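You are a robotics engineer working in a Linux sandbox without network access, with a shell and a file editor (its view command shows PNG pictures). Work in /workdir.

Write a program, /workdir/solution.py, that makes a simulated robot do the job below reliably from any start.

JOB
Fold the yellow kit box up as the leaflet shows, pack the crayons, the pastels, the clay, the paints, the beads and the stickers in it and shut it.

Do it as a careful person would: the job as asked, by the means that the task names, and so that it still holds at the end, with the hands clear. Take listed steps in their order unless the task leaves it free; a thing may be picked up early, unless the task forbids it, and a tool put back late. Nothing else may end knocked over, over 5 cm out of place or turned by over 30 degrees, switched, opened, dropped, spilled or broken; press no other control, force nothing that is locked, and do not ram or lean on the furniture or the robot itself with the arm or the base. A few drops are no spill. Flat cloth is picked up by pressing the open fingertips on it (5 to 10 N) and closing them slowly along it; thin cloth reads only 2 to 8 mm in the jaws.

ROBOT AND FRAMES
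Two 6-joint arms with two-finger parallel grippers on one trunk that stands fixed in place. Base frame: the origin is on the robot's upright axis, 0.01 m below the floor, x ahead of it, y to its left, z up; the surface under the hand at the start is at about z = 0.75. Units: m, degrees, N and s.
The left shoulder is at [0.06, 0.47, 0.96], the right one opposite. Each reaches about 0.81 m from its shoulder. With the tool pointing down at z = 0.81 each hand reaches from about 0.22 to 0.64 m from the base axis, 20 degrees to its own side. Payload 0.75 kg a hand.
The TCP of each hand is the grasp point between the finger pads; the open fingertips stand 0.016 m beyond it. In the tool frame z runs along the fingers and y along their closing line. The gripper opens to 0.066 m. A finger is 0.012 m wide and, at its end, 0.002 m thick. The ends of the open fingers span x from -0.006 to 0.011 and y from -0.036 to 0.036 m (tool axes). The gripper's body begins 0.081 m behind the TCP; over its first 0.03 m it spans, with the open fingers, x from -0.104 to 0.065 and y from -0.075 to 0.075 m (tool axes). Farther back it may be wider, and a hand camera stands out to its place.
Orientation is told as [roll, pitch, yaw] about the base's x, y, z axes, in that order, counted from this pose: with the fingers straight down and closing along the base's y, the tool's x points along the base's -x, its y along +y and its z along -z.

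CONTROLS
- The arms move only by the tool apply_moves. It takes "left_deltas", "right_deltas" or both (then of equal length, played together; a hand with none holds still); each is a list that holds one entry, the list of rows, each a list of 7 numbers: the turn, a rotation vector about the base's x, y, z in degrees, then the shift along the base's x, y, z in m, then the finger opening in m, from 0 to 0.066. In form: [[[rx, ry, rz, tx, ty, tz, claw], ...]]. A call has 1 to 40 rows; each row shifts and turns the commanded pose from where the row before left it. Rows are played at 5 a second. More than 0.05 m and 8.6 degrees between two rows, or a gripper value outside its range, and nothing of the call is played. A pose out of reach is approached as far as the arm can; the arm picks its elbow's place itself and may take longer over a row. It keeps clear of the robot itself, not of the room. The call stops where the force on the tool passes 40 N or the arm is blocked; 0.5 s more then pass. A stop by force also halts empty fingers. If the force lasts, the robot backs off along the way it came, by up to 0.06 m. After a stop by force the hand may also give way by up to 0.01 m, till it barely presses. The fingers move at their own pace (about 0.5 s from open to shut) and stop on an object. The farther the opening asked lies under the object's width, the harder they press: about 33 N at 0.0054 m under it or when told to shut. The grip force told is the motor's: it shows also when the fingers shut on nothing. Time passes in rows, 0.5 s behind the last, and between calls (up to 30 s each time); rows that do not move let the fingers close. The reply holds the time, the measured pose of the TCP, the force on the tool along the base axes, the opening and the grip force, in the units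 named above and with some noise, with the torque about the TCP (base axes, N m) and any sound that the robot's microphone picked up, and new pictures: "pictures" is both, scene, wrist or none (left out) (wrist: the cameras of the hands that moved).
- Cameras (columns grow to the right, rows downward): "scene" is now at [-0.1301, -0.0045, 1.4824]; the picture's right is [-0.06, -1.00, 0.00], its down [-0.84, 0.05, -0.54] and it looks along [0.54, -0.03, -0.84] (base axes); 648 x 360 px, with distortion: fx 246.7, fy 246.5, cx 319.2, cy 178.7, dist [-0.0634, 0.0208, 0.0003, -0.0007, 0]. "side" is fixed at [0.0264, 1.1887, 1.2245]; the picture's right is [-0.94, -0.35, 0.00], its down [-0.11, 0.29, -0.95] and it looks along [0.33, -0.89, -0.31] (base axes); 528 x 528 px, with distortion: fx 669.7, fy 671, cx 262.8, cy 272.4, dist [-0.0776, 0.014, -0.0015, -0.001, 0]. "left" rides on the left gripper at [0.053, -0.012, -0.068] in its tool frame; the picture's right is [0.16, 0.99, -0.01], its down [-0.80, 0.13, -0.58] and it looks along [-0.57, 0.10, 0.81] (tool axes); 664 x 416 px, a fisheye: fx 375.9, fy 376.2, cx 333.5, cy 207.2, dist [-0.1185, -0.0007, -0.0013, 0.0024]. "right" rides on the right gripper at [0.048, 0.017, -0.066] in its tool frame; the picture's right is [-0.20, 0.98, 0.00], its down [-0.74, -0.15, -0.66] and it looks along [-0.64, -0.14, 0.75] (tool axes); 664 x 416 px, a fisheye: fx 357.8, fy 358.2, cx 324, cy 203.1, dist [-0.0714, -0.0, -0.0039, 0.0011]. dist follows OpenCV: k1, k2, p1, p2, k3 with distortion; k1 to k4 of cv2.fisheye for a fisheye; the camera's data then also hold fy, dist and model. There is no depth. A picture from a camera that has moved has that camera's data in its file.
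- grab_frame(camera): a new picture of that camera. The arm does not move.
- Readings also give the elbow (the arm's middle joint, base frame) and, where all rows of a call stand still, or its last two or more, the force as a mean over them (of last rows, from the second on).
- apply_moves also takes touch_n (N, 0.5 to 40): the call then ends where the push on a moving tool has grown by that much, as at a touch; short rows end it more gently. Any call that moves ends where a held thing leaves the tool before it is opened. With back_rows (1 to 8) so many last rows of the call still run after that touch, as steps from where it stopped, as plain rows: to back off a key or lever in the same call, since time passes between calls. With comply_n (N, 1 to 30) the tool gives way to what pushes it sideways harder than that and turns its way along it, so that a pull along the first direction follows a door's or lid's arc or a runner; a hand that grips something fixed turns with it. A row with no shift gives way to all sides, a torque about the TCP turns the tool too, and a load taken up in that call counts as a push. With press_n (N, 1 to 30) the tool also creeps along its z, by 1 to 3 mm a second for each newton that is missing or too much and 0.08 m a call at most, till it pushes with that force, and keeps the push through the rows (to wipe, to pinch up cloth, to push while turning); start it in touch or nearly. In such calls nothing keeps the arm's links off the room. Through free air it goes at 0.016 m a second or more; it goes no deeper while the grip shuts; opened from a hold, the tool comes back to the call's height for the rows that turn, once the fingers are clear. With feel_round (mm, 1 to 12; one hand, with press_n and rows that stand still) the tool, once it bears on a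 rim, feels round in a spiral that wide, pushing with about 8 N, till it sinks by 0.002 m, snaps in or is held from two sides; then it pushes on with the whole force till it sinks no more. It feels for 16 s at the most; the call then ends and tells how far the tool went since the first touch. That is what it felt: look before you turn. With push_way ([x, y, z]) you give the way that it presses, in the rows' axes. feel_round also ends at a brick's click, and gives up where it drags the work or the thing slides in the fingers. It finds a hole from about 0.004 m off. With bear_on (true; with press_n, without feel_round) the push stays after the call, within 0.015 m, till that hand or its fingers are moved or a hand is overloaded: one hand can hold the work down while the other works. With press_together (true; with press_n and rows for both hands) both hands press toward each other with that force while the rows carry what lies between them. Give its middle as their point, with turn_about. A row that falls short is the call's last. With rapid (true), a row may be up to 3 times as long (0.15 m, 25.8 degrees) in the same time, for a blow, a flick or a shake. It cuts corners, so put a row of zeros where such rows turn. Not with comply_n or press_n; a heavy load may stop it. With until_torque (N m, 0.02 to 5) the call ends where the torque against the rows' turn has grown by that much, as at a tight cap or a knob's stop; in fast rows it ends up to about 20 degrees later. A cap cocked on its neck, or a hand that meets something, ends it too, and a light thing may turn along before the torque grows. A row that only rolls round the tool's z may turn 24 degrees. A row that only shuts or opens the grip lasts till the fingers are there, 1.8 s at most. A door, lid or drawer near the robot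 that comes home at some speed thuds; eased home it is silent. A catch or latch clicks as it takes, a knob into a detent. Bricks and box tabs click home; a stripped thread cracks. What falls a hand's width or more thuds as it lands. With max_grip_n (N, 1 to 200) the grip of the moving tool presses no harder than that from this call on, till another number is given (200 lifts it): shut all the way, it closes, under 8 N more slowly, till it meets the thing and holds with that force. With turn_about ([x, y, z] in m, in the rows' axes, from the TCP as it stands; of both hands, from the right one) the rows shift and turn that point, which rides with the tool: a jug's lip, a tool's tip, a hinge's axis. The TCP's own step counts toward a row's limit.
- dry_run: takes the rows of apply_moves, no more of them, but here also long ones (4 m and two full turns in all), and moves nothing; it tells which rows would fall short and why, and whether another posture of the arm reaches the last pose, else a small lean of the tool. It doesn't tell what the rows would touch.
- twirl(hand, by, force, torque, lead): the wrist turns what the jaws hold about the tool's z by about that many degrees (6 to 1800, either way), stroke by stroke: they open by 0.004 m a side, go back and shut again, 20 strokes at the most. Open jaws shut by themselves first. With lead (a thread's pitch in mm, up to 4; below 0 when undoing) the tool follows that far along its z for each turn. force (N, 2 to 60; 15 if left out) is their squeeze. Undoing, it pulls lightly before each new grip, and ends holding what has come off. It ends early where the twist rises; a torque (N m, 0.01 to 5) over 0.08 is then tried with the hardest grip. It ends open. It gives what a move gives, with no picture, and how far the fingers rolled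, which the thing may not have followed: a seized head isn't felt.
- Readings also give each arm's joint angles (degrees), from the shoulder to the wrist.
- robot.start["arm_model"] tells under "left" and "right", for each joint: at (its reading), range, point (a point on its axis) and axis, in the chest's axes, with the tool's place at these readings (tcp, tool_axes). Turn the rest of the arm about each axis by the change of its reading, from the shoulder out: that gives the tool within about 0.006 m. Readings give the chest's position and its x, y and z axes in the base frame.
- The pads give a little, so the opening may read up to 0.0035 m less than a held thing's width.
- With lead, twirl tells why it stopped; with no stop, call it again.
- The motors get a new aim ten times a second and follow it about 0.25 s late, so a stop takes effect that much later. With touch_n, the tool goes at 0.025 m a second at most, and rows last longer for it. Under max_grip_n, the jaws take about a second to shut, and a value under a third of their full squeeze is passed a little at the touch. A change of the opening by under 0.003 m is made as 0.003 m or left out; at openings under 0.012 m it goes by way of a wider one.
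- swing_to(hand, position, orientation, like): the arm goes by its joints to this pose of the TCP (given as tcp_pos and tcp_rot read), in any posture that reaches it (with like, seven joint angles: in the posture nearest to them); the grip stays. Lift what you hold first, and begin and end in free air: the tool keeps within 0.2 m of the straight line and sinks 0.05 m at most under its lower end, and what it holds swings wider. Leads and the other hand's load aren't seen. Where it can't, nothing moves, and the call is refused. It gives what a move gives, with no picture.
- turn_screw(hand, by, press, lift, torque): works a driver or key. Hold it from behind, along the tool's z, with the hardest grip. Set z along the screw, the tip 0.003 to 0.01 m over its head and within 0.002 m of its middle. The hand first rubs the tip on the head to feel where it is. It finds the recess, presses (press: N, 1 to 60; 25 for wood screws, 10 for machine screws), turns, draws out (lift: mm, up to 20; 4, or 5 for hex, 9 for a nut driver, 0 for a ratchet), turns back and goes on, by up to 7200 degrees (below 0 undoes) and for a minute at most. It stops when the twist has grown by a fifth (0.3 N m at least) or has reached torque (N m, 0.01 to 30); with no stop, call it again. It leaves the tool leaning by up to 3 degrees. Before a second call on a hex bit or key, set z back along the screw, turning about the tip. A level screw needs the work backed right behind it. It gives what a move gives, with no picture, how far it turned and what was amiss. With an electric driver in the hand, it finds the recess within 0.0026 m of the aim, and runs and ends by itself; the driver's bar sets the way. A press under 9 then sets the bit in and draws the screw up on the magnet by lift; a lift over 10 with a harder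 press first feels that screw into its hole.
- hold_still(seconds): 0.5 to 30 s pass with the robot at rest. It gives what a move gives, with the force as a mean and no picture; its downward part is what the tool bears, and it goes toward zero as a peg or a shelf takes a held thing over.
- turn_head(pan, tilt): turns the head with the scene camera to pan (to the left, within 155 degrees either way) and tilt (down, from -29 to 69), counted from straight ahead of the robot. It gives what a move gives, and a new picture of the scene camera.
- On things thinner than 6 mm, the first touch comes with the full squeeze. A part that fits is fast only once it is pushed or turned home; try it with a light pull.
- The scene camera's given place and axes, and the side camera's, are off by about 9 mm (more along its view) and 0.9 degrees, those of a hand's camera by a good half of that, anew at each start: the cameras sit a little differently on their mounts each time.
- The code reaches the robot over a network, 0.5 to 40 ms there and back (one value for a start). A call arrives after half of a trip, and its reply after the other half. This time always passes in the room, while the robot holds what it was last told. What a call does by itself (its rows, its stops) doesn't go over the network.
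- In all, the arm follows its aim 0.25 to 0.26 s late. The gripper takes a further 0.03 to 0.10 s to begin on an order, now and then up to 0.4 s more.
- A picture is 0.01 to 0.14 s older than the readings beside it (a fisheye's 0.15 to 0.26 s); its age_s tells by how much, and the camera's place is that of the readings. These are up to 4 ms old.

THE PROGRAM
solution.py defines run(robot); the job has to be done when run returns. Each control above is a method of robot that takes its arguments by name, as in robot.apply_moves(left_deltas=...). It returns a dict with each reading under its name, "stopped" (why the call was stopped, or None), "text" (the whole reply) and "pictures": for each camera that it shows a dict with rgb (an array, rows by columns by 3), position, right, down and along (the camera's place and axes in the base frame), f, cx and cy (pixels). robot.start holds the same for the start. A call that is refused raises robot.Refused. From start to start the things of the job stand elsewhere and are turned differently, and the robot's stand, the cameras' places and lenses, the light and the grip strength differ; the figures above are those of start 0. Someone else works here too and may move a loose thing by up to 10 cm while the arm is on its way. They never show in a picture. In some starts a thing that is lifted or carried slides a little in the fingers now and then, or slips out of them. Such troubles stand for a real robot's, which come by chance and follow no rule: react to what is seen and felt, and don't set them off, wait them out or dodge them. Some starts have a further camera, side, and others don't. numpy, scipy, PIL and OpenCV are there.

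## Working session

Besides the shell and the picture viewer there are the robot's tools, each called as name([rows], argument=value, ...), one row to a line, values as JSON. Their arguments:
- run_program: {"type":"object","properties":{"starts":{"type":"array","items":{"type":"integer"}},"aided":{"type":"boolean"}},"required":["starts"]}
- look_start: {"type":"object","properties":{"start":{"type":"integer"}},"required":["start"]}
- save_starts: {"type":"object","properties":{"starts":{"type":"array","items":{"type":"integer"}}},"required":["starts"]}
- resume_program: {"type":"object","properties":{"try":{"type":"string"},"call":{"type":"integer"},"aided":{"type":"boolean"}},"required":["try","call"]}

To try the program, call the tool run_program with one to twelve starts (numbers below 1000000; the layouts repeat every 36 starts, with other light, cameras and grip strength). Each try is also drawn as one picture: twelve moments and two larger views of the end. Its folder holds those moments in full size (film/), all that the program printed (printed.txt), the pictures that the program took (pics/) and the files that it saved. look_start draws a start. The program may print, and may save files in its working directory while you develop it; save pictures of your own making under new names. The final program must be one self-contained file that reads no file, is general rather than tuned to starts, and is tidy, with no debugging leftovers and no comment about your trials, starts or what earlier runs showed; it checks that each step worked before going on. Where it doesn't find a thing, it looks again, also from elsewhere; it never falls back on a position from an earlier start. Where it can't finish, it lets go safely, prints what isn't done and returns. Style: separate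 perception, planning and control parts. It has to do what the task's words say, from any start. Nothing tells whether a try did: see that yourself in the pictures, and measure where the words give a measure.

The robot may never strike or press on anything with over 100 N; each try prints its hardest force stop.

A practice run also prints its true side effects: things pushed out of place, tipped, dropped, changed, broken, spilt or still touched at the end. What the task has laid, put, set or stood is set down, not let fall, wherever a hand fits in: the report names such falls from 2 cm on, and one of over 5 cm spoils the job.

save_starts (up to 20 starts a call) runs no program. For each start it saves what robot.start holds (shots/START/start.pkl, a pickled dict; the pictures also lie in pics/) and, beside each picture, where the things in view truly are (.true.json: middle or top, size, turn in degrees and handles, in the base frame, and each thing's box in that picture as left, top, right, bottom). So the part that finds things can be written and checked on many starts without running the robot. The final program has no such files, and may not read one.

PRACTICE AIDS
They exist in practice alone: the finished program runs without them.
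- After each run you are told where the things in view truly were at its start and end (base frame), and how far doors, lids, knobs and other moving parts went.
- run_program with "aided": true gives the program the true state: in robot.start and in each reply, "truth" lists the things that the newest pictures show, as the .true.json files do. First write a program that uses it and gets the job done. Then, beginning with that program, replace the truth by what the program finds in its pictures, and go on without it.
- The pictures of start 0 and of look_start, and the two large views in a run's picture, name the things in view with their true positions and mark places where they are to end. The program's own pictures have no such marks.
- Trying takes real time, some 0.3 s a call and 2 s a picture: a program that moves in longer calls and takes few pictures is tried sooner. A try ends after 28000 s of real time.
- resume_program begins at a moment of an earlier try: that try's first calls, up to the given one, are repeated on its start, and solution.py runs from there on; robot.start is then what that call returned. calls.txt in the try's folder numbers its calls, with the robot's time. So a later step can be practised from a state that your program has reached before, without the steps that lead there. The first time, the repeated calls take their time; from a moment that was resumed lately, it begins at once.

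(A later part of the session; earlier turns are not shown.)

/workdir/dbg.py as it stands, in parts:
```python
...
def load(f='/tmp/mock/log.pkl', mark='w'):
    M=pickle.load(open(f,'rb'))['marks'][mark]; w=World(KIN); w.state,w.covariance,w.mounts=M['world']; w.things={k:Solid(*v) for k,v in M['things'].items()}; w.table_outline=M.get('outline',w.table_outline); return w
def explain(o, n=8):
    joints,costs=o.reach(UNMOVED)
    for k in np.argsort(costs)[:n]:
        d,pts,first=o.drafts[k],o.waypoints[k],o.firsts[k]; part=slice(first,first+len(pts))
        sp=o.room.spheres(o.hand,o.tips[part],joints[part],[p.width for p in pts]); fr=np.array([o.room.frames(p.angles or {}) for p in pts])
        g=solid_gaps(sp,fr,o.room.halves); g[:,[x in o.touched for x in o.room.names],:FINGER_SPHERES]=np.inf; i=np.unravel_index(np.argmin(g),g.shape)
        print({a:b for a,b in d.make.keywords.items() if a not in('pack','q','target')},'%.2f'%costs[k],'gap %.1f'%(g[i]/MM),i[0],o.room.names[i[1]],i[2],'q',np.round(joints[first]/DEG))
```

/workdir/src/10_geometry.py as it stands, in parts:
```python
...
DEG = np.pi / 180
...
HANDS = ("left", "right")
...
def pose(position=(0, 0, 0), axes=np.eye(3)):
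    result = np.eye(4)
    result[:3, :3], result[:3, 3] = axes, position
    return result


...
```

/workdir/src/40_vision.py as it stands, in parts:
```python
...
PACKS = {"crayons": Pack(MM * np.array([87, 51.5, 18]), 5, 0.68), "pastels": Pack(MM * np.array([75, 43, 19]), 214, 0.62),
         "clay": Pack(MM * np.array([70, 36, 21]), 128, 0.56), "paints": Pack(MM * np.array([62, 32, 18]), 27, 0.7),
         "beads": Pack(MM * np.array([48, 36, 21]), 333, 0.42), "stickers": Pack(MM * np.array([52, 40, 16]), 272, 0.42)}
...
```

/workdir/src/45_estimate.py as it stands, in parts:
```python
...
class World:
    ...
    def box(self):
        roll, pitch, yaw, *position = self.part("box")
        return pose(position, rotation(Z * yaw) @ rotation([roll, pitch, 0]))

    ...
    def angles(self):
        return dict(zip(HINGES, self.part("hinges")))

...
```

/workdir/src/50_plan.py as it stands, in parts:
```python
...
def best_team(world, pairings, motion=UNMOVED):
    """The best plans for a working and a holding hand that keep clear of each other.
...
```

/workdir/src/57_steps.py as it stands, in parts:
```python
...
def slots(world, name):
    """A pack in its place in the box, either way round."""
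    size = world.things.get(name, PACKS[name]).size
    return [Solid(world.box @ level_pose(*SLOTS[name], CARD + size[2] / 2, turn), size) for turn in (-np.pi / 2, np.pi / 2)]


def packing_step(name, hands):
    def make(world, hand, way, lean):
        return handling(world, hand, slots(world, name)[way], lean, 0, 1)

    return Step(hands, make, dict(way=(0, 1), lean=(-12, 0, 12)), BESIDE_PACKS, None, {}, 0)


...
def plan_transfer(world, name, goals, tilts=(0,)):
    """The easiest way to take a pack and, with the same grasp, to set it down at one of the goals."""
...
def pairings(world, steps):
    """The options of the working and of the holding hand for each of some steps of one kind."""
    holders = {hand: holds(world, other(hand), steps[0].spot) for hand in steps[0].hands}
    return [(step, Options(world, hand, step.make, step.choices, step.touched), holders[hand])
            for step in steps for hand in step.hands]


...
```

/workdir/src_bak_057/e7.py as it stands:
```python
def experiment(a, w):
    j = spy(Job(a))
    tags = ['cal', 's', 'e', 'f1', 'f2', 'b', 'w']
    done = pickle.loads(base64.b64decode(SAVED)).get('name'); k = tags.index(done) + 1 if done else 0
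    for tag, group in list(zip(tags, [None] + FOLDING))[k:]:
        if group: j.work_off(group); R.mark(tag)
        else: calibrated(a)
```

```bash
cd /workdir && cat src/50_plan.py src/65_watch.py
```

```text
# ======================================================================================
# Planning: reach and clearance
#
# A stroke is a dict of phases, each a list of waypoints. It begins and ends in free air.
# ======================================================================================
FAST, MEDIUM, SLOW = 0.035, 0.012, 0.005  # metres a row
Waypoint = namedtuple("Waypoint", "tip width pace load angles heading", defaults=(MEDIUM, NO_LOAD, None, None))
Plan = namedtuple("Plan", "cost hand stroke spheres make")
PARKED = {"left": DEG * np.array([-15, 5, 80, 0, 85, 0]), "right": DEG * np.array([15, 5, 80, 0, 85, 0])}
PARKING = {hand: (q, OPEN) for hand, q in PARKED.items()}
LEAST_CLEARANCE, GOOD_CLEARANCE = 1 * MM, 18 * MM
UNMOVED = np.eye(4)


def shortfall(value, good, worst):
    """0 where a value is good, rising to 1 where it is at its worst."""
    return np.maximum((good - value) / (good - worst), 0) ** 2


def cheapest(plans):
    return min(plans, key=lambda plan: plan.cost, default=None)


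def posture_cost(q):
    margins = np.minimum(q - JOINT_RANGE[0], JOINT_RANGE[1] - q) / DEG
    elbow, wrist = q[..., 2] / DEG, q[..., 4] / DEG
    cost = shortfall(margins, 25, 4).sum(-1) + 2 * shortfall(elbow, 60, 24) + shortfall(elbow, 112, 140) + shortfall(wrist, 25, 5)
    return np.where((margins.min(-1) < 4) | (elbow < 24) | (wrist < 5), np.inf, cost)


def sphere_gap(first, second):
    return np.min(cdist(first[:, :3], second[:, :3]) - first[:, 3:] - second[:, 3])


def solid_gaps(spheres, frames, halves):
    """Gaps [moment, solid, sphere]; the solids are given by their inverse poses and half sizes."""
    local = spheres[:, None, :, :3] @ frames[..., :3, :3].swapaxes(-1, -2) + frames[..., None, :3, 3]
    return np.linalg.norm(np.maximum(np.abs(local) - halves[:, None], 0), axis=-1) - spheres[:, None, :, 3]


class Room:
    """Tells how far the arms are from everything else."""

    def __init__(self, world):
        self.world, self.known_frames = world, {}
        solids = world.solids({})
        self.names, self.halves = list(solids), np.array([solid.size / 2 for solid in solids.values()])

    def frames(self, angles):
        key = tuple((name, round(angle, 2)) for name, angle in angles.items())
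        if key not in self.known_frames:
            self.known_frames[key] = np.linalg.inv([solid.pose for solid in self.world.solids(angles).values()])
        return self.known_frames[key]

    def spheres(self, hand, tips, joints, widths):
        """For each moment, spheres around the fingers, the hand and the forearm: x, y, z, radius."""
        tcps, spheres = tips @ inverse(TIP), hand_spheres(widths, self.world.mounts[hand])
        spheres[..., :3] = spheres[..., :3] @ tcps[:, :3, :3].swapaxes(1, 2) + tcps[:, None, :3, 3]
        forearm = np.full((len(tips), 6, 4), 0.038)
        forearm[..., :3] = np.linspace(tcps[:, :3, 3] - WRIST_TO_TCP * tcps[:, :3, 2],
                                       self.world.kinematics[hand].elbows(joints), 7, axis=1)[:, 1:]
        return np.concatenate([spheres, forearm], 1)

    def clearances(self, spheres, touched=(), angles=({},), motion=UNMOVED):
        """For each moment, the least distance to the table and the things on it; the fingers may touch those named."""
        frames = np.array([self.frames(each or {}) for each in angles])
        frames[:, :len(PANELS)] = frames[:, :len(PANELS)] @ inverse(motion)
        gaps = solid_gaps(spheres, frames, self.halves)
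        gaps[:, [name in touched for name in self.names], :FINGER_SPHERES] = np.inf
        heights = spheres[..., 2] - spheres[..., 3] - self.world.table
        return np.minimum(gaps.min((1, 2)), heights[:, FINGER_SPHERES if touched else 0:].min(1))

    def lifted(self, hand, q, height, slant=0.3):
        """Joints at which the hand has risen and drawn back a little toward its shoulder."""
        tip = self.world.tip(hand, q)
        back = unit((self.world.kinematics[hand].shoulder - tip[:3, 3]) * [1, 1, 0])
        higher = self.world.joints_for(hand, pose(height * (Z + slant * back)) @ tip, q)
        return q if posture_cost(higher) == np.inf else higher

    def route(self, starts, goals):
        """Stations (joints and opening for both hands) of a clear way through free air."""
        ways = {}
        for hand in HANDS:
            (first, opening), (last, width) = starts[hand], goals.get(hand, starts[hand])
            ways[hand] = [[first, first, last, last], [first, last, last, last], [first, first, first, last]]
            for height in (0.04, 0.1):
                up, over = self.lifted(hand, first, height), self.lifted(hand, last, height)
                ways[hand] += [[first, up, over, last]]
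            ways[hand] += [[first, up, PARKED[hand], last], [first, PARKED[hand], over, last]]
            ways[hand] = [self.trace(hand, list(zip(way, (opening, opening, width, width))))
                          for way in ways[hand][:None if hand in goals else 1]]
        options = []
        for left, right in itertools.product(*ways.values()):
            gaps = np.array([sphere_gap(a, b) for a, b in zip(left.spheres, right.spheres)])
            options.append((left.cost + right.cost + 30 * max(min(gaps[0], gaps[-1], 0.03) - gaps.min(), 0), left, right))
        _, left, right = min(options, key=lambda option: option[0])
        return [dict(zip(HANDS, stations)) for stations in zip(left.stroke[1:], right.stroke[1:])]

    def trace(self, hand, stations):
        states = np.array([np.r_[q, width] for q, width in stations])
        length = np.abs(np.diff(states, axis=0)).max(1).sum()
        states = np.concatenate(np.linspace(states[:-1], states[1:], 12, axis=1))
        spheres = self.spheres(hand, np.array([self.world.tip(hand, q) for q in states[:, :6]]), states[:, :6], states[:, 6])
        gaps = self.clearances(spheres)
        return Plan(0.05 * length + 50 * max(min(gaps[0], gaps[-1], 0.025) - gaps.min(), 0), hand, stations, spheres, None)


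def key_waypoints(stroke):
    """The waypoints of a stroke without those that hardly differ from the one before."""
    kept = []
    for phase in stroke.values():
        for point in phase:
            least = 0.004 if point is phase[-1] else 0.02
            if not kept or np.linalg.norm((point.tip - kept[-1].tip) * [0.06, 0.06, 0.06, 1]) > least:
                kept.append(point)
    return kept


class Options:
    """The ways in which one hand might do a stroke: one for each combination of the choices."""

    def __init__(self, world, hand, make, choices, touched=(), margin=0.0):
        self.world, self.hand, self.touched, self.margin, self.room = world, hand, touched, margin, Room(world)
        makers = [partial(make, world, hand, **dict(zip(choices, values))) for values in itertools.product(*choices.values())]
        drafts = [Plan((maker.keywords.get("lean", 0) / 55) ** 2, hand, maker(), None, maker) for maker in makers]
        self.drafts = [draft for draft in drafts if draft.stroke]
        self.waypoints = [key_waypoints(draft.stroke) for draft in self.drafts]
        self.tips = np.array([point.tip for points in self.waypoints for point in points]).reshape(-1, 4, 4)
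        self.firsts = np.cumsum([0] + [len(points) for points in self.waypoints])[:-1]

    def reach(self, motion):
        """The joints at all waypoints and the cost of each way's postures, were the box moved by `motion`."""
        joints = self.world.joints_for(self.hand, motion @ self.tips)
        jumps = np.abs(joints - np.roll(joints, 1, 0)).max(1) > 100 * DEG
        jumps[self.firsts] = False
        costs = np.maximum.reduceat(np.where(jumps, np.inf, posture_cost(joints)), self.firsts)
        return joints, costs + [draft.cost for draft in self.drafts]

    def plans(self, motion=UNMOVED):
        """The ways that are within reach and clear of everything else, the best first."""
        joints, costs = self.reach(motion)
        found = []
        for draft, points, first, cost in zip(self.drafts, self.waypoints, self.firsts, costs):
            if cost == np.inf or not all(within(self.world.table_outline, (motion @ point.tip)[:3, 3], 0.045)
                                         for point in draft.stroke.get("land", ())):
                continue
            part = slice(first, first + len(points))
            spheres = self.room.spheres(self.hand, motion @ self.tips[part], joints[part], [point.width for point in points])
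            clearance = self.room.clearances(spheres, self.touched, [point.angles for point in points], motion).min() - self.margin
            if clearance > LEAST_CLEARANCE:
                cost += 3 * shortfall(clearance, GOOD_CLEARANCE, 0) + 0.02 * np.abs(joints[first] - PARKED[self.hand]).sum()
                found.append(draft._replace(cost=cost, spheres=spheres.reshape(-1, 4)))
        return sorted(found, key=lambda plan: plan.cost)


def strain(world, worker, holder):
    """How nearly the working hand turns or tips the box under the holding one."""
    hold = holder.stroke.get("hold", holder.stroke["approach"])[0]
    if not hold.load[2] < -1:
        return 0
    levers, forces = np.array([(point.tip[:3, 3] - hold.tip[:3, 3], point.load[:3]) for phase in worker.stroke.values()
                               for point in phase]).transpose(1, 0, 2)
    forces[:, 2] = np.maximum(forces[:, 2], 0)
    torques = cross(levers, forces)
    bearing = transform(inverse(world.box), hold.tip[:3, 3] + cross(Z, torques) / (forces[:, 2:] + hold.load[2]))
    return (np.abs(torques[:, 2]).max() / 0.8) ** 2 + shortfall(np.abs(bearing[:, 0]).max(), 0.05, 0.11)


Team = namedtuple("Team", "cost step worker holder")
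NO_TEAM = Team(np.inf, None, None, None)


def best_team(world, pairings, motion=UNMOVED):
    """The best plans for a working and a holding hand that keep clear of each other.

    Each pairing is a step with the Options of both hands.
    """
    best = NO_TEAM
    for step, working, holding in pairings:
        workers = working.plans(motion)
        holders = holding.plans(motion) if workers else []
        for worker in workers:
            for holder in holders:
                if worker.cost + holder.cost >= best.cost - 0.3:
                    break
                if sphere_gap(worker.spheres[::7], holder.spheres) > 8 * MM:
                    gap = sphere_gap(worker.spheres, holder.spheres)
                    cost = worker.cost + holder.cost + 3 * shortfall(gap, 35 * MM, 8 * MM)
                    if gap > 8 * MM and cost < best.cost:
                        best = cheapest([best, Team(cost + strain(world, worker, holder), step, worker, holder)])
    return best


# ======================================================================================
# Control: looking
# ======================================================================================
CALIBRATION_VIEWS = 7


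class Watcher:
    """Takes the cameras to where they see what is needed and keeps the world up to date."""

    def __init__(self, arms):
        self.arms, self.world, self.robot = arms, arms.world, arms.robot
        self.loose = list(PACKS)

    def overview(self, pan=0):
        self.arms.swing(PARKING)
        return self.arms.views(self.robot.turn_head(pan=pan, tilt=52))[0]

    def note_things(self, view):
        """Updates the things around the box; tells which packs were seen."""
        seen = find_packs(view, self.world, self.loose)
        self.world.things.update(seen)
        return seen

    def look_from(self, *plans):
        self.arms.swing(self.arms.first_stations(*plans), rest=3)
        return self.arms.look(*(plan.hand for plan in plans))

    def survey(self, expected=None, before=None, busy=None):
        """Finds the box anew, first from the head and then with the hands, of which one may be busy.

        `expected` holds the degrees to which creases are thought to have gone from their angles `before`.
        """
        world, expected = self.world, {name: angle * DEG for name, angle in (expected or {}).items()}
        changes = {name: angle - before[name] for name, angle in expected.items()}
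        world.expect(expected)
        angles, scene = world.angles, self.arms.look("scene")[0] if busy else self.overview()
        locate_box(world, [scene], changes, far=True)
        self.note_things(scene)
        if busy:
            options = lookouts(world, other(busy), -0.12, -0.17), Options(world, busy, staying, dict(q=[self.arms.servos[busy].q]), NAMES, -1)
        else:
            options = lookouts(world, "left", -0.08), lookouts(world, "right", 0.22)
        plans = [plan for plan in best_team(world, [(None, *options)])[2:] if plan and plan.hand != busy]
        views = self.look_from(*plans) if plans else [scene]
        world.expect(angles)
        R.say('agreeing', locate_box(world, views, changes))
        return views

    def inspect(self, name, near):
        """A pack as a hand's camera shows it near a place, or None."""
        plan = plan_view(self.world, near.pose[:3, 3])
        if not plan:
            return near
        self.arms.swing({other(plan.hand): PARKING[other(plan.hand)]})
        return find_pack_near(self.look_from(plan)[0], self.world, name, near)

    def search(self, name):
        """Finds a pack on the table, looking to both sides if need be, or else on the box."""
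        for pan in (0, 30, -30):
            if name in self.note_things(self.overview(pan)):
                return self.inspect(name, self.world.things[name])
            for view in self.survey() if pan == 0 else ():
                pack = find_pack_near(view, self.world, name)
                if pack:
                    return self.inspect(name, pack)
        return None

    def calibration_postures(self, hand):
        """Postures as unlike each other as can be, from all of which the hand sees the flat blank."""
        targets = {"left": (-0.08, 0.03), "right": (0.05, 0.22)}[hand]
        choices = dict(target=[y * Y for y in targets], distance=(0.22, 0.3), lean=(10, 25, 40),
                       bearing=range(-120, 121, 40), spin=range(-150, 151, 60))
        tips = np.array([plan.stroke["approach"][0].tip for plan in Options(self.world, hand, viewing, choices, margin=0.04).plans()
                         if plan.cost < 1.8])
        options = self.world.joints_for(hand, tips[(tips @ self.world.mounts[hand])[:, 2, 2] < -0.65])
        chosen = [options[0]]
        while len(chosen) < CALIBRATION_VIEWS:
            chosen.append(options[np.argmax(cdist(options, chosen, "seuclidean", V=options.var(0)).min(1))])
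        return sorted(chosen, key=lambda q: q[5])

    def calibrate(self):
        world = self.world
        for view in self.arms.views(self.robot.start):
            if view.camera in HANDS:
                given = inverse(world.kinematics[view.camera].read_tcp(self.robot.start)) @ view.given_pose
                world.mounts[view.camera] = fit_mount(view, given)
        for pan in (0, 25, -25):
            scene = self.overview(pan)
            score, x, y, yaw = search_blank(scene, scene.given_pose)
            if score > 0.5:
                break
        else:
            raise Failure("the flat box is not to be seen")
        world.state[world.slots["box"]] = 0, 0, yaw, x, y, TABLE_GUESS
        self.note_room(scene)
        views = [scene]
        for hand in HANDS:
            for q in self.calibration_postures(hand):
                self.arms.swing({**PARKING, hand: (q, OPEN)}, rest=3)
                views += self.arms.look(hand)
        guesses = [align_to_blank(view, inverse(world.box) @ world.eye(view)) for view in views]
        agreeing = world.refine(views, match_outline, (4, 4, 4, 8, 5, 3, 3), guesses)
        R.say('agreeing', agreeing)
        self.note_room(scene)

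    def note_room(self, view):
        world, eye = self.world, self.world.eye(view)
        world.table_outline, leaflet = find_table(view, eye, world.table), find_leaflet(view, eye, world.table)
        if leaflet:
            world.things["leaflet"] = leaflet
        self.note_things(view)
```

```bash
cd /workdir && cat src/devwrap.py src/e7.py dbg.py mock.py s.sh last.sh build.py
```

```text
import pickle, time, base64, traceback
np.set_printoptions(precision=1, suppress=True, linewidth=200)
class Recorder:
    """dev only: logs every call and checkpoints"""
    def __init__(s, robot, n0=0):
        s.r = robot; s.start = robot.start; s.Refused = robot.Refused; s.n = n0; s.log = []; s.marks = {}; s.ctx = None; s.truth = robot.start.get('truth'); s.lines = []
        s.rec('start', {}, robot.start)
    def rec(s, name, kw, res):
        e = {k: v for k, v in res.items() if k not in ('pictures', 'text')}
        e['pictures'] = {c: {k: v for k, v in p.items() if k != 'rgb'} for c, p in res.get('pictures', {}).items()}
        e['extra'] = [l for l in res['text'].split('\n') if not l.startswith(('left', 'right', 'chest', 'head', 'time', 'taken', 'stops so far'))]
        e.update(n=s.n, call=name, kw=kw)
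        if e['extra']: s.say('!', ' '.join(e['extra']).replace('the force on the tool passed its limit', 'FORCE').split('the hardest at')[-1][:70])
        if s.ctx:
            a = s.ctx; e['state'] = a.world.state.copy(); e['mounts'] = dict(a.world.mounts)
            e['servo'] = {h: dict(q=v.q, w=v.width, target=tuple(v.target), lean=v.lean.copy(), bias=v.bias.copy(), command=v.command) for h, v in a.servos.items()}
        if res.get('truth'): s.truth = res['truth']
        if 'time_s' in res: s.last = res
        s.log.append(e)
    def say(s, *a): s.lines.append(f'[{s.n}] ' + ' '.join(map(str, a)))
    def __getattr__(s, name):
        def f(**kw):
            res = getattr(s.r, name)(**kw); s.n += 1; s.rec(name, kw, res); return res
        return f
    def mark(s, name, extra=None):
        a = s.ctx
        s.marks[name] = pickle.loads(pickle.dumps(dict(n=s.n, extra=extra, world=(a.world.state, a.world.covariance, a.world.mounts), things={k: tuple(v) for k, v in a.world.things.items()}, offset=s.__dict__.get('offset'), outline=a.world.table_outline,
            servo={h: dict(q=v.q, width=v.width, target=tuple(v.target), lean=v.lean, bias=v.bias, command=v.command) for h, v in a.servos.items()})))
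        s.say('== mark', name, 't', s.last['time_s'] if 'last' in s.__dict__ else '')
    def save(s):
        pickle.dump(dict(log=s.log, marks=s.marks), open('log.pkl', 'wb')); open('say.txt', 'w').write('\n'.join(s.lines) + '\n')
def restore(robot, M):
    rec = Recorder(robot, M.get('n', 0)); w = World({h: Kinematics(h) for h in HANDS})
    if 'world' in M: w.state, w.covariance, w.mounts = M['world']
    w.things = {k: Solid(*v) for k, v in M.get('things', {}).items()}; rec.offset = M.get('offset'); w.table_outline = M.get('outline', w.table_outline)
    if 'servo' in M:
        a = Arms.__new__(Arms); a.robot, a.world, a.servos, a.offsets, a.clicks = rec, w, {}, dict.fromkeys(HANDS, 0 * Z), 0
        for h, d in M['servo'].items():
            v = Servo.__new__(Servo); v.__dict__.update(d, kinematics=w.kinematics[h], target=Row(*d['target'])); a.servos[h] = v
    else: a = Arms(rec, w)
    rec.ctx = a
    global R; R = rec
    return a
def tell(tag, *hands):
    a = R.ctx; B = inverse(a.world.box)
    for h in hands:
        R.say(tag, h[0], 'at', transform(B, a.tip(h)[:3, 3]) / MM, 'miss', B[:3, :3] @ a.miss(h) / MM, 'push', B[:3, :3] @ a.servos[h].push(), 'F', np.round(B[:3, :3] @ R.last[h + '_wrist_force']).astype(int), 'w %.0f' % (a.servos[h].width / MM))
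def short(n): return ''.join(x[0] for x in n.replace('yellow kit box ', '').split())
def snap(tag, *cams):
    for c in cams: R.grab_frame(camera=c)
    if R.truth:
        b = [t for t in R.truth if t['name'] == 'yellow kit box']
        R.say(tag, 'TRUE', *['tilt %s' % t['tilt'] for t in b if t['tilt']], ' '.join(sorted('%s=%.1f' % (short(t['name']), t['now']) for t in R.truth if abs(t.get('now', 0)) > .5 and not (short(t['name']) in ('fw', 'iw', 'wt', 'lfe', 'rfe', 'ls', 'rs') and R.ctx.world.angles['lid flap'] > 1))))
def run(robot):
    global SAVED
    if robot.start.get('time_s', 1) == 0 and 'MOCK' not in globals(): SAVED = base64.b64encode(pickle.dumps({}))
    a = restore(robot, pickle.loads(base64.b64decode(SAVED)))
    try: experiment(a, a.world)
    except Exception as e: R.say('Traceback', *['%s:%d' % (f.name, f.lineno) for f in traceback.extract_tb(e.__traceback__)[-6:]], repr(e)[:150])
    finally: R.save()
def tool(w, p, pointing, closing, off=0):
    z = unit(pointing); y = unit(np.array(closing) - z * (z @ closing))
    return w.box @ pose(np.array(p) * MM - y * off, np.stack([np.cross(y, z), y, z], 1))
def lean(d, a): return -Z * np.cos(a * DEG) - unit(d) * np.sin(a * DEG)
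def now(n): return ([x['now'] for x in R.truth if x['name'].endswith(n)] + [np.nan])[0]
def spy(job, pics=()):
    play, begin = job.play, job.begin
    def wrapped(phase, W=None, *more, **kw):
        if not W: return
        r = play(phase, W, *more, **kw)
        if phase in pics and phase in W.stroke: tell(phase, W.hand); snap(phase, W.hand)
        return r
    def begun(*plans):
        R.say('plan', plans[0].make.func.__name__[:9], *['%s %.2f %s' % (p.hand[0], p.cost, [v for k, v in p.make.keywords.items() if k not in ('motion', 'bend', 'press', 'pack')]) for p in plans]); return begin(*plans)
    def surveyed(expected=None, before=None, busy=None, survey=job.watcher.survey):
        n = len(R.log); s0 = job.world.state.copy(); views = survey(expected, before, busy); R.log[-1]['survey'] = (s0, expected, before, busy, list(job.world.locked)); check(n, expected); return views
    def inspected(name, near, inspect=job.watcher.inspect):
        p = inspect(name, near); T = [t for t in R.truth or () if t['name'] == name]; w = R.ctx.world
        R.log[-1]['inspect'] = (name, tuple(near), p and tuple(p))
        if p and T and 'MOCK' not in globals():
            c = transform(R.offset, T[0]['centre'])
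            R.say('pack', name, 'err', (p.pose[:3, 3] - c) / MM, 'turn %.0f' % ((np.arctan2(p.pose[1, 0], p.pose[0, 0]) / DEG - T[0].get('turn', T[0].get('yaw', 0)) + 45) % 90 - 45), 'w %.0f' % (p.size[1] / MM), 'in box', transform(inverse(w.box), c) / MM)
        else: R.say('pack', name, bool(p), bool(T))
        return near if name == 'paints' and is_packed(w, near) else p
    job.play, job.begin, job.watcher.survey, job.watcher.inspect = wrapped, begun, surveyed, inspected
    return job
SYNC = False
def check(n, expected):
    w = R.ctx.world; T = list({t['name']: t for e in R.log[n:] if e['pictures'] for t in e.get('truth', ())}.values())
    if 'MOCK' in globals() or not T: return R.say('seen', *['%s=%.0f' % (short(k), w.angles[k] / DEG) for k in expected or ()])
    A = {t['name'][15:]: t['now'] * DEG for t in T if 'now' in t}
    B = R.offset @ true_pose(T, {**w.angles, **A}); D = inverse(B) @ w.box
    R.say('seen err %.1f %.1f %.1f' % (D[0, 3] / MM, D[1, 3] / MM, D[1, 0] / DEG), *['%s=%.0f/%.0f' % (short(k), w.angles[k] / DEG, A.get(k, np.nan) / DEG) for k in HINGES if k in (expected or ()) or abs(A.get(k, w.angles[k]) - w.angles[k]) > 6 * DEG])
    R.log[-1]['true'] = (B, A, expected)
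    if SYNC: w.expect(A); w.state[w.slots['box'][2:5]] = np.arctan2(B[1, 0], B[0, 0]), B[0, 3], B[1, 3]
def true_pose(T, angles):
    F = panel_frames(angles); A = []; B = []
    for t in T:
        n = t['name'].replace('yellow kit box ', '')
        if n == 'yellow kit box': A.append((0, 0)); B.append(t['centre'][:2])
        if n in HINGES: A.append(transform(F[n], PANELS[n].pivot)[:2]); B.append(t['pivot'][:2])
    A = np.array(A); B = np.array(B); a = A - A.mean(0); b = B - B.mean(0)
    M = pose(axes=rotation(Z * np.arctan2((a[:, 0] * b[:, 1] - a[:, 1] * b[:, 0]).sum(), (a * b).sum()))); M[:2, 3] = B.mean(0) - M[:2, :2] @ A.mean(0)
    return M
def calibrated(a):
    Watcher(a).calibrate(); w = a.world; R.offset = w.box @ inverse(pose(w.table * Z) @ true_pose(R.start['truth'], {})); R.mark('cal')
    T = {t['name']: t for t in R.start['truth']}
    R.say('table %.4f' % w.table, 'leaflet' in w.things, *[(transform(inverse(R.offset), w.things[n].pose[:3, 3]) - T[n]['centre'])[:2] / MM if n in w.things and n in T else n for n in PACKS])
def experiment(a, w):
    j = spy(Job(a), SPY)
    parts = dict(cal=lambda: calibrated(a), **{t: partial(j.fold_box, [g]) for t, g in zip(['s', 'e', 'f1', 'f2', 'b', 'w'], FOLDING)}, p=j.pack_box, l=j.shut_box)
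    done = pickle.loads(base64.b64decode(SAVED)).get('name')
    if done == 'w2': done = 'w'; j.watcher.note_room(j.watcher.overview()); j.watcher.survey()
    if done in ('f2', 'b', 'w', 'p'): w.locked = list(LOCK_FRONT.outcome); w.expect({k: v * DEG for k, v in LOCK_FRONT.outcome.items()})
    if done == 'p': j.watcher.loose = []
    for tag in list(parts)[list(parts).index(done) + 1 if done else 0:]:
        parts[tag]()
        if tag != 'cal': R.mark(tag)
SPY = ('stand', 'roll', 'squeeze', 'rock', 'hold', 'open')
from lib import *
def load(f='/tmp/mock/log.pkl', mark='w'):
    M=pickle.load(open(f,'rb'))['marks'][mark]; w=World(KIN); w.state,w.covariance,w.mounts=M['world']; w.things={k:Solid(*v) for k,v in M['things'].items()}; w.table_outline=M.get('outline',w.table_outline); return w
def explain(o, n=8):
    joints,costs=o.reach(UNMOVED)
    for k in np.argsort(costs)[:n]:
        d,pts,first=o.drafts[k],o.waypoints[k],o.firsts[k]; part=slice(first,first+len(pts))
        sp=o.room.spheres(o.hand,o.tips[part],joints[part],[p.width for p in pts]); fr=np.array([o.room.frames(p.angles or {}) for p in pts])
        g=solid_gaps(sp,fr,o.room.halves); g[:,[x in o.touched for x in o.room.names],:FINGER_SPHERES]=np.inf; i=np.unravel_index(np.argmin(g),g.shape)
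        print({a:b for a,b in d.make.keywords.items() if a not in('pack','q','target')},'%.2f'%costs[k],'gap %.1f'%(g[i]/MM),i[0],o.room.names[i[1]],i[2],'q',np.round(joints[first]/DEG))
# python3 mock.py [start] : dry-runs solution.py on an ideal robot (no contacts), prints say.txt tail
import os; os.environ['OMP_NUM_THREADS']='1'
import sys,pickle,json,numpy as np
from dev import shot,truth
G={'MOCK':1}; exec(compile(open('solution.py').read(),'solution.py','exec'),G); globals().update({k:v for k,v in G.items() if not k.startswith('__')})
i=int(sys.argv[1]) if len(sys.argv)>1 else 0
class Mock:
    class Refused(Exception): pass
    def __init__(s,i):
        s.start=shot(i); s.start['truth']=list(truth(i).values()); s.k={h:Kinematics(h) for h in HANDS}; s.t=0; s.pics=0; s.calls=0
        s.q={h:s.k[h].read_joints(s.start) for h in HANDS}; s.cmd={h:Servo(s.k[h],s.start).command for h in HANDS}; s.w={h:OPEN for h in HANDS}
        M=pickle.loads(G['base64'].b64decode(G['SAVED'])) if 'SAVED' in G else {}
        for h,d in M.get('servo',{}).items(): s.q[h]=d['q']; s.cmd[h]=d['command']; s.w[h]=d['width']
    def reply(s):
        r=dict(s.start,pictures={},stopped=None,text='time',time_s=s.t); s.calls+=1
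        for h in HANDS:
            T=s.k[h].forward(s.q[h]); m=s.k[h].mirror
            r[h+'_tcp_pos']=T[:3,3]; r[h+'_tcp_rot']=Rotation.from_matrix(T[:3,:3]@TOOL_DOWN).as_euler('xyz',degrees=True)
            r[h+'_joint angles']=np.insert(s.q[h]*[m,1,1,m,1,m]/DEG,2,0); r[h+'_width']=s.w[h]; r[h+'_mean force']=np.zeros(3)
        return r
    def apply_moves(s,**kw):
        for h in HANDS:
            if h+'_deltas' not in kw: continue
            rows=np.array(kw[h+'_deltas'][0]); assert len(rows)<=40
            for d in rows:
                assert 0<=d[6]<=.066
                s.cmd[h]=pose(s.cmd[h][:3,3]+d[3:6],rotation(d[:3]*DEG)@s.cmd[h][:3,:3]); s.w[h]=d[6]
                qc=s.k[h].solve(s.cmd[h],s.q[h]); q=qc
                for _ in range(4): q=qc+SAG_PER_LOAD*s.k[h].gravity_load(q)
                s.q[h]=q
        s.t+=len(rows)*.2+.5
        return s.reply()
    def hold_still(s,seconds): s.t+=seconds; return s.reply()
    def turn_head(s,**kw): return dict(s.reply(),pictures={'scene':s.start['pictures']['scene']})
    def grab_frame(s,camera): s.pics+=1; return dict(stopped=None,text='taken',truth=s.start['truth'],pictures={camera:s.start['pictures'][camera]})
G['World'].refine=lambda s,views,*a,**k:[999]*len(views); G['align_to_blank']=lambda v,e:e
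G['locate_box']=lambda *a,**k:[999]
G['Arms'].land=lambda s,goals:goals and s.move({h:[g] for h,g in goals.items()},rest=6)
G['find_pack_near']=lambda v,w,n,near=None:near; G['Job'].is_holding=lambda s,p:True
_n=G['Arms'].note
def note(s,r): s.clicks+=1; return _n(s,r)
G['Arms'].note=note; G['OVERSHOOT']=1
m=Mock(i); os.makedirs('/tmp/mock',exist_ok=True); os.chdir('/tmp/mock'); G['run'](m)
t=open('say.txt').read(); print('ERROR '+t[-400:] if 'Traceback' in t or 'Error' in t or 'Failure' in t else 'ok','time %.0f calls %d pics %d'%(m.t,m.calls,m.pics))
# sh s.sh [from-line]: say.txt of the newest run(s), short
n=$(ls runs | tail -1 | cut -c1-3); for d in runs/${n}_*; do echo "## $d"; tail -n +${1:-1} $d/say.txt | sed 's/TRUE ([^)]*)//' | grep -v '^ *[~^]*$\|^  File\|^    ' | cut -c1-${2:-150}; done
# last.sh [cols scale]: say.txt + montage of the newest run
d=$(ls -d runs/* | tail -1); echo $d; cat $d/say.txt; python3 mont.py v/m.png ${1:-3} ${2:-0.7} $(ls $d/pics/*.png | grep -v /000_ | tail -${3:-12})
import sys,glob,pickle,base64
# build.py exp.py [calN | run mark]
src=''.join(open(f).read() for f in sorted(glob.glob('src/[0-9]*.py')))
if len(sys.argv)>1:
    M={}
    if len(sys.argv)==3: M=dict(world=pickle.load(open(sys.argv[2]+'.pkl','rb')))
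    if len(sys.argv)==4:
        f=glob.glob(f'runs/{sys.argv[2]}*/log.pkl')[0]; M=dict(pickle.load(open(f,'rb'))['marks'][sys.argv[3]],name=sys.argv[3]); print('resume',f.split('/')[1],'call',M['n'])
    i=sys.argv[2][3:] if len(sys.argv)==3 else f.split('/')[1].split('start')[1] if len(sys.argv)==4 else ''
    if M.get('offset') is None and glob.glob(f'off{i}.pkl'): M['offset']=pickle.load(open(f'off{i}.pkl','rb'))
    src+='\n\nSAVED=%r\n'%base64.b64encode(pickle.dumps(M)).decode()+open('src/devwrap.py').read()+open('src/'+sys.argv[1]).read()
compile(src,'s','exec'); open('solution.py','w').write(src.rstrip()+'\n')
```

```bash
cd /workdir && cat src/60_control.py && python3 build.py e7.py && timeout 500 python3 mock.py 5; tail -12 /tmp/mock/say.txt
```

```text
# ======================================================================================
# Control
# ======================================================================================
Row = namedtuple("Row", "q width load heading", defaults=(None,))


class Servo:
    """Leads one soft arm's command by its sag and its friction, so that the joints arrive where they should."""

    def __init__(self, kinematics, reply):
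        self.kinematics = kinematics
        self.read(reply)
        self.target = Row(self.q, OPEN, NO_LOAD)
        self.lean, self.bias = np.zeros(6), np.zeros(6)
        self.command = kinematics.forward(self.aim(self.q) + START_LEAD)

    def read(self, reply):
        self.q = self.kinematics.read_joints(reply)
        self.width = reply[self.kinematics.hand + "_width"]

    def aim(self, q):
        load = self.kinematics.gravity_load(q)
        return q - SAG_PER_LOAD * load + self.lean * (FRICTION + FRICTION_PER_LOAD * np.abs(load)) + self.bias

    def loaded(self, row):
        return row.q + self.kinematics.deflection(row.q, row.load)

    def advance(self, row):
        """The robot's row of seven numbers that leads on to this target."""
        loaded = self.loaded(row)
        if row.heading is None:
            change = (loaded - self.loaded(self.target)) / (0.04 * DEG) + (loaded - row.q) / (0.5 * DEG)
        else:
            change = 0.25 * np.sign(self.kinematics.solve(pose(MM * row.heading) @ self.kinematics.forward(row.q), row.q) - row.q)
        self.lean = np.clip(self.lean + change, -1, 1)
        self.bias *= np.exp(-np.abs(row.q - self.target.q)[:5].max() / (40 * DEG))
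        command = self.kinematics.forward(self.aim(loaded))
        turn = rotation_vector(command[:3, :3] @ self.command[:3, :3].T) / DEG
        deltas = np.r_[turn, command[:3, 3] - self.command[:3, 3], row.width]
        self.target, self.command = row, command
        return deltas

    def push(self):
        """The force with which the fingertips push, from how far the joints lag behind their aims."""
        compliance = np.stack([self.kinematics.deflection(self.q, axis) for axis in np.eye(6)[:3]], 1)
        return np.linalg.lstsq(compliance, self.loaded(self.target) - self.q, rcond=None)[0]

    def correct(self):
        """Learns from where the joints came to rest in free air."""
        error = self.target.q - self.q
        off = np.abs(error) > DEG * np.array([0.08, 0.08, 0.12, 0.2, 0.2, 0.5])
        self.bias += np.clip(error, -DEG, DEG) * off * np.where(error * self.lean > 0, 0.8, 0.3)
        self.lean = np.sign(error) * off

    def recover(self):
        """After a stop the robot has put its command back to where the arm stands."""
        self.target = Row(self.q, self.target.width, NO_LOAD)
        self.lean, self.bias = np.zeros(6), np.zeros(6)
        self.command = self.kinematics.forward(self.aim(self.q))


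class Arms:
    """Moves the fingertips of both hands along true paths and takes pictures."""

    def __init__(self, robot, world):
        self.robot, self.world = robot, world
        self.servos = {hand: Servo(world.kinematics[hand], robot.start) for hand in HANDS}
        self.offsets, self.clicks = dict.fromkeys(HANDS, 0 * Z), 0

    def tip(self, hand):
        return self.world.tip(hand, self.servos[hand].q)

    def target(self, hand):
        return self.world.tip(hand, self.servos[hand].target.q)

    def miss(self, hand):
        return self.tip(hand)[:3, 3] - self.target(hand)[:3, 3]

    def lower_finger(self, hand):
        tip, width = self.tip(hand), self.servos[hand].width
        return tip[:3, 3] - np.sign(tip[2, 1]) * tip[:3, 1] * width / 2

    def views(self, reply):
        joints = {hand: servo.q for hand, servo in self.servos.items()}
        widths = {hand: servo.width for hand, servo in self.servos.items()}
        return [View(camera, picture, joints, widths) for camera, picture in reply["pictures"].items()
                if camera != "side"]

    def look(self, *cameras):
        return [view for camera in cameras for view in self.views(self.robot.grab_frame(camera=camera))]

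    def note(self, reply):
        """Takes in the readings of a reply; raises if the robot stopped."""
        self.clicks += reply["text"].count("click")
        for servo in self.servos.values():
            servo.read(reply)
            if reply["stopped"]:
                servo.recover()
        if reply["stopped"]:
            raise (Slip if "left the tool" in reply["stopped"] else Failure)(reply["stopped"])
        return reply

    def wait(self, seconds):
        self.note(self.robot.hold_still(seconds=seconds))

    def play(self, rows, rest=0, carrying=False, **options):
        """Plays equally long lists of rows, one for each hand that moves. A slip ends them only if `carrying`."""
        rows = {hand: part + part[-1:] * rest for hand, part in rows.items()}
        deltas = np.array([[self.servos[hand].advance(row) for row in part] for hand, part in rows.items()])
        size = np.maximum(np.linalg.norm(deltas[..., :3], axis=2) / 8.5, np.linalg.norm(deltas[..., 3:6], axis=2) / 0.049)
        pieces = np.maximum(np.ceil(size.max(0)), 1).astype(int)
        deltas[..., :6] /= pieces[None, :, None]
        deltas = np.round(np.repeat(deltas, pieces, 1), 9)
        both = {hand: rows.get(hand, [servo.target] * len(pieces)) for hand, servo in self.servos.items()}
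        for first in range(0, deltas.shape[1], 40):
            lists = {hand + "_deltas": [part[first:first + 40].tolist()] for hand, part in zip(rows, deltas)}
            try:
                self.note(self.robot.apply_moves(**lists, **options))
            except Slip as stop:
                if carrying:
                    raise
                played = first + int(re.findall(r"row (\d+)", f"{stop} row 40")[0])
                done = min(np.searchsorted(np.cumsum(pieces), played), len(pieces) - 1)
                return self.play({hand: part[done:] for hand, part in both.items()}, carrying=len(pieces) == 1, **options)

    def move(self, paths, rest=0, **options):
        """Follows straight lines through waypoints; the hands reach their n-th waypoints together."""
        rows = {hand: [self.servos[hand].target] for hand in paths}
        for leg in zip(*([shifted(goal, self.offsets[hand]) for goal in path] for hand, path in paths.items())):
            starts = [self.world.tip(hand, rows[hand][-1].q) for hand in paths]
            count = 1
            for start, goal in zip(starts, leg):
                distance, angle = separation(start, goal.tip)
                count = max(count, int(np.ceil(max(distance / goal.pace, angle / min(7 * DEG, 8 * goal.pace)) - 0.2)))
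            for hand, start, goal in zip(paths, starts, leg):
                before = rows[hand][-1]
                for share in np.arange(1, count + 1) / count:
                    q = self.world.joints_for(hand, blend(start, goal.tip, share), rows[hand][-1].q)
                    if q[2] < KINK + DEG or np.any(q < JOINT_RANGE[0]) or np.any(q > JOINT_RANGE[1]):
                        raise Failure(f"the {hand} hand cannot reach its way")
                    rows[hand].append(Row(q, before.width + share * (goal.width - before.width),
                                          before.load + share * (goal.load - before.load), goal.heading))
        self.play({hand: part[1:] for hand, part in rows.items()}, rest, **options)

    def land(self, goals):
        """Lets the hands sink under their waypoints' loads till they bear; later moves keep to the height found."""
        self.offsets.update({hand: self.offsets[hand] * [1, 1, 0] + LANDING * Z for hand in goals})
        for _ in range(8):
            if not goals:
                return
            self.move({hand: [goal] for hand, goal in goals.items()}, rest=1)
            for hand in goals:
                self.offsets[hand] = self.offsets[hand] + self.miss(hand) * Z
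            goals = {hand: goal for hand, goal in goals.items() if abs(self.miss(hand)[2]) > 0.5 * MM}

    def swing(self, goals, rest=0, carrying=False):
        """Moves by the joints through free air; `goals` holds joint angles and an opening for a hand."""
        self.offsets.update(dict.fromkeys(goals, 0 * Z))
        before = {hand: self.servos[hand].target[:2] for hand in HANDS}
        rows = {hand: [] for hand in HANDS}
        for station in Room(self.world).route(before, goals):
            count = 0
            for hand in HANDS:
                tips = [self.world.tip(hand, q) for q in np.linspace(before[hand][0], station[hand][0], 9)]
                distance, angle = 8 * np.max([separation(a, b) for a, b in zip(tips, tips[1:])], 0)
                count = max(count, int(np.ceil(max(distance / 0.042, angle / (8 * DEG), 1e-3))))
            for hand in HANDS:
                rows[hand] += [Row(q, station[hand][1], NO_LOAD)
                               for q in np.linspace(before[hand][0], station[hand][0], count + 1)[1:]]
            before = station
        self.play({hand: rows[hand] for hand in goals}, rest, carrying)

    def station(self, hand, waypoint):
        return self.world.joints_for(hand, waypoint.tip), waypoint.width

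    def first_stations(self, *plans):
        return {plan.hand: self.station(plan.hand, plan.stroke["approach"][0]) for plan in plans}

    def back_off(self):
        """After a stop: both hands let go and rise, the higher one first."""
        room = Room(self.world)
        for hand in sorted(HANDS, key=lambda hand: -self.tip(hand)[2, 3]):
            servo = self.servos[hand]
            rows = [Row(q, min(servo.width + 0.016, OPEN), NO_LOAD)
                    for q in np.linspace(servo.q, room.lifted(hand, servo.q, 0.07, 0), 8)]
            with suppress(Failure):
                self.play({hand: rows[:1] * 2 + rows}, max_grip_n=200)

    def settle(self, *hands, within=1.5 * MM):
        """Works off what is left of the hands' errors in free air."""
        for _ in range(4):
            off = [hand for hand in hands if np.linalg.norm(self.miss(hand)) > within]
            if not off:
                return
            for hand in off:
                self.servos[hand].correct()
            self.play({hand: [self.servos[hand].target] for hand in off}, rest=1)


ERROR , 0.025, 20, -1, 20] l 0.31 [0.0, 0.17, 15, -50, 180]
[326] hop -0.5 z -5.3
[327] wedge 30.0 z 9.7
[328] rise 27.6 in 31.0
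[331] hop -0.5 z -5.3
[332] wedge 30.2 z 9.9
[336] hop -0.5 z -5.1
[337] wedge 30.2 z 10.1
[348] agreeing [999]
[348] seen rlw=97
[348] == mark w t 636.199999999999
[348] Traceback run:2261 experiment:2320 pack_box:2186 make_room:1954 Failure('there is no room for the hands')
 time 636 calls 304 pics 44
[316] plan flap_fold r 0.41 ['right lid wing', 0.025, 20, -1, 20] l 0.31 [0.0, 0.17, 15, -50, 180]
[326] hop -0.5 z -5.3
[327] wedge 30.0 z 9.7
[328] rise 27.6 in 31.0
[331] hop -0.5 z -5.3
[332] wedge 30.2 z 9.9
[336] hop -0.5 z -5.1
[337] wedge 30.2 z 10.1
[348] agreeing [999]
[348] seen rlw=97
[348] == mark w t 636.199999999999
[348] Traceback run:2261 experiment:2320 pack_box:2186 make_room:1954 Failure('there is no room for the hands')
```

```bash
cd /workdir && cat lib.py && cat > /tmp/d.py <<'E'
from dbg import *
w=load()
print('box',w.box[:3,3],np.arctan2(w.box[1,0],w.box[0,0])/DEG, {k:round(v/DEG) for k,v in w.angles.items()})
for n in PACKS:
    p=w.things.get(n); print(n, p and p.pose[:3,3].round(3), p and np.arctan2(p.pose[1,0],p.pose[0,0])/DEG)
    for hand in HANDS:
        (_,a,b),=pairings(w,[packing_step(n,[hand])]); print('  ',hand,best_team(w,[(None,a,b)]).cost); 
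        if best_team(w,[(None,a,b)]).cost==np.inf: explain(a,2)
    t=plan_transfer(w,n,slots(w,n)); print('   transfer',t.cost, t.worker and t.worker.hand)
E
PYTHONPATH=. python3 /tmp/d.py
```

```text
import os; os.environ['OMP_NUM_THREADS']=os.environ['OPENBLAS_NUM_THREADS']='1'
import glob,pickle,json,sys,time
for f in sorted(glob.glob('/workdir/src/[0-9]*.py')): exec(compile(open(f).read(),f,'exec'))
np.set_printoptions(precision=2,suppress=True,linewidth=200)
from dev import truth,true_box,shot
from plot import plot,grid
KIN={h:Kinematics(h) for h in HANDS}
def views_of(e,cams=('left','right','scene')):
    return [View(c,p,{h:KIN[h].read_joints(e) for h in HANDS},{h:e[h+'_width'] for h in HANDS}) for c,p in e.get('pictures',{}).items() if c in cams]
def logged(run):
    """[(entry, View, World)] for every picture that a run took"""
    d=sorted(glob.glob(f'/workdir/runs/{run}*'))[0]; P=pickle.load(open(d+'/log.pkl','rb')); L=P['log']; files=[f for f in sorted(glob.glob(d+'/pics/*.png'),key=lambda f:int(os.path.basename(f).split('_')[0])) if '/000_' not in f and 'side' not in f]
    E=[e for e in L[1:] if e['pictures']]; out=[]
    for e,f in zip(E,files[-len(E):]):
        c=[c for c in e['pictures'] if c!='side'][0]; assert c in f; p=dict(e['pictures'][c],rgb=cv2.imread(f)[...,::-1]); w=World(KIN); w.state=e['state'].copy(); w.mounts=e['mounts']
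        out.append((e,View(c,p,{h:e['servo'][h]['q'] for h in HANDS},{h:e['servo'][h]['w'] for h in HANDS}),w))
    return outTraceback (most recent call last):
  File "/tmp/d.py", line 1, in <module>
    from dbg import *
  File "/workdir/dbg.py", line 1, in <module>
    from lib import *
  File "/workdir/lib.py", line 3, in <module>
    for f in sorted(glob.glob('/workdir/src/[0-9]*.py')): exec(compile(open(f).read(),f,'exec'))
                                                          ~~~~^^^^^^^^^^^^^^^^^^^^^^^^^^^^^^^^^^
  File "/workdir/src/10_geometry.py", line 8, in <module>
    import cv2
ModuleNotFoundError: No module named 'cv2'
```

```bash
cd /workdir && cp /tmp/d.py d1.py && python3 d1.py
```

```text
box [0.428 0.192 0.745] -180.0 {'front wall': 90, 'wall top': 80, 'inner wall': 100, 'back wall': 0, 'lid': 0, 'lid flap': 53, 'right side': 89, 'right front ear': 90, 'right back ear': 84, 'right lid wing': 97, 'left side': 89, 'left front ear': 90, 'left back ear': 84, 'left lid wing': 97}
crayons [ 0.482 -0.398  0.754] 165.12716741034467
   left 0.04379112745182542
   right inf
{'way': 0, 'lean': -12} inf gap 32.9 2 left side 21 q [ 57.  72.  11.   6.  86. -32.]
{'way': 0, 'lean': 0} inf gap 27.3 7 inner wall 15 q [ 59.  72.  11.   0.  96. -31.]
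   transfer inf None
pastels None None
   left 0.04669532988556518
   right inf
{'way': 0, 'lean': -12} inf gap 16.1 2 right back ear 6 q [ 61.  71.  11.   6.  87. -28.]
{'way': 0, 'lean': 0} inf gap 27.4 2 right back ear 6 q [ 63.  71.  11.   0.  97. -27.]Traceback (most recent call last):
  File "/workdir/d1.py", line 9, in <module>
    t=plan_transfer(w,n,slots(w,n)); print('   transfer',t.cost, t.worker and t.worker.hand)
  File "/workdir/src/57_steps.py", line 136, in plan_transfer
    for take in Options(world, hand, handling, dict(pack=[world.things[name]], **grasps), touched).plans()[:8]:
                                                          ~~~~~~~~~~~~^^^^^^
KeyError: 'pastels'
```

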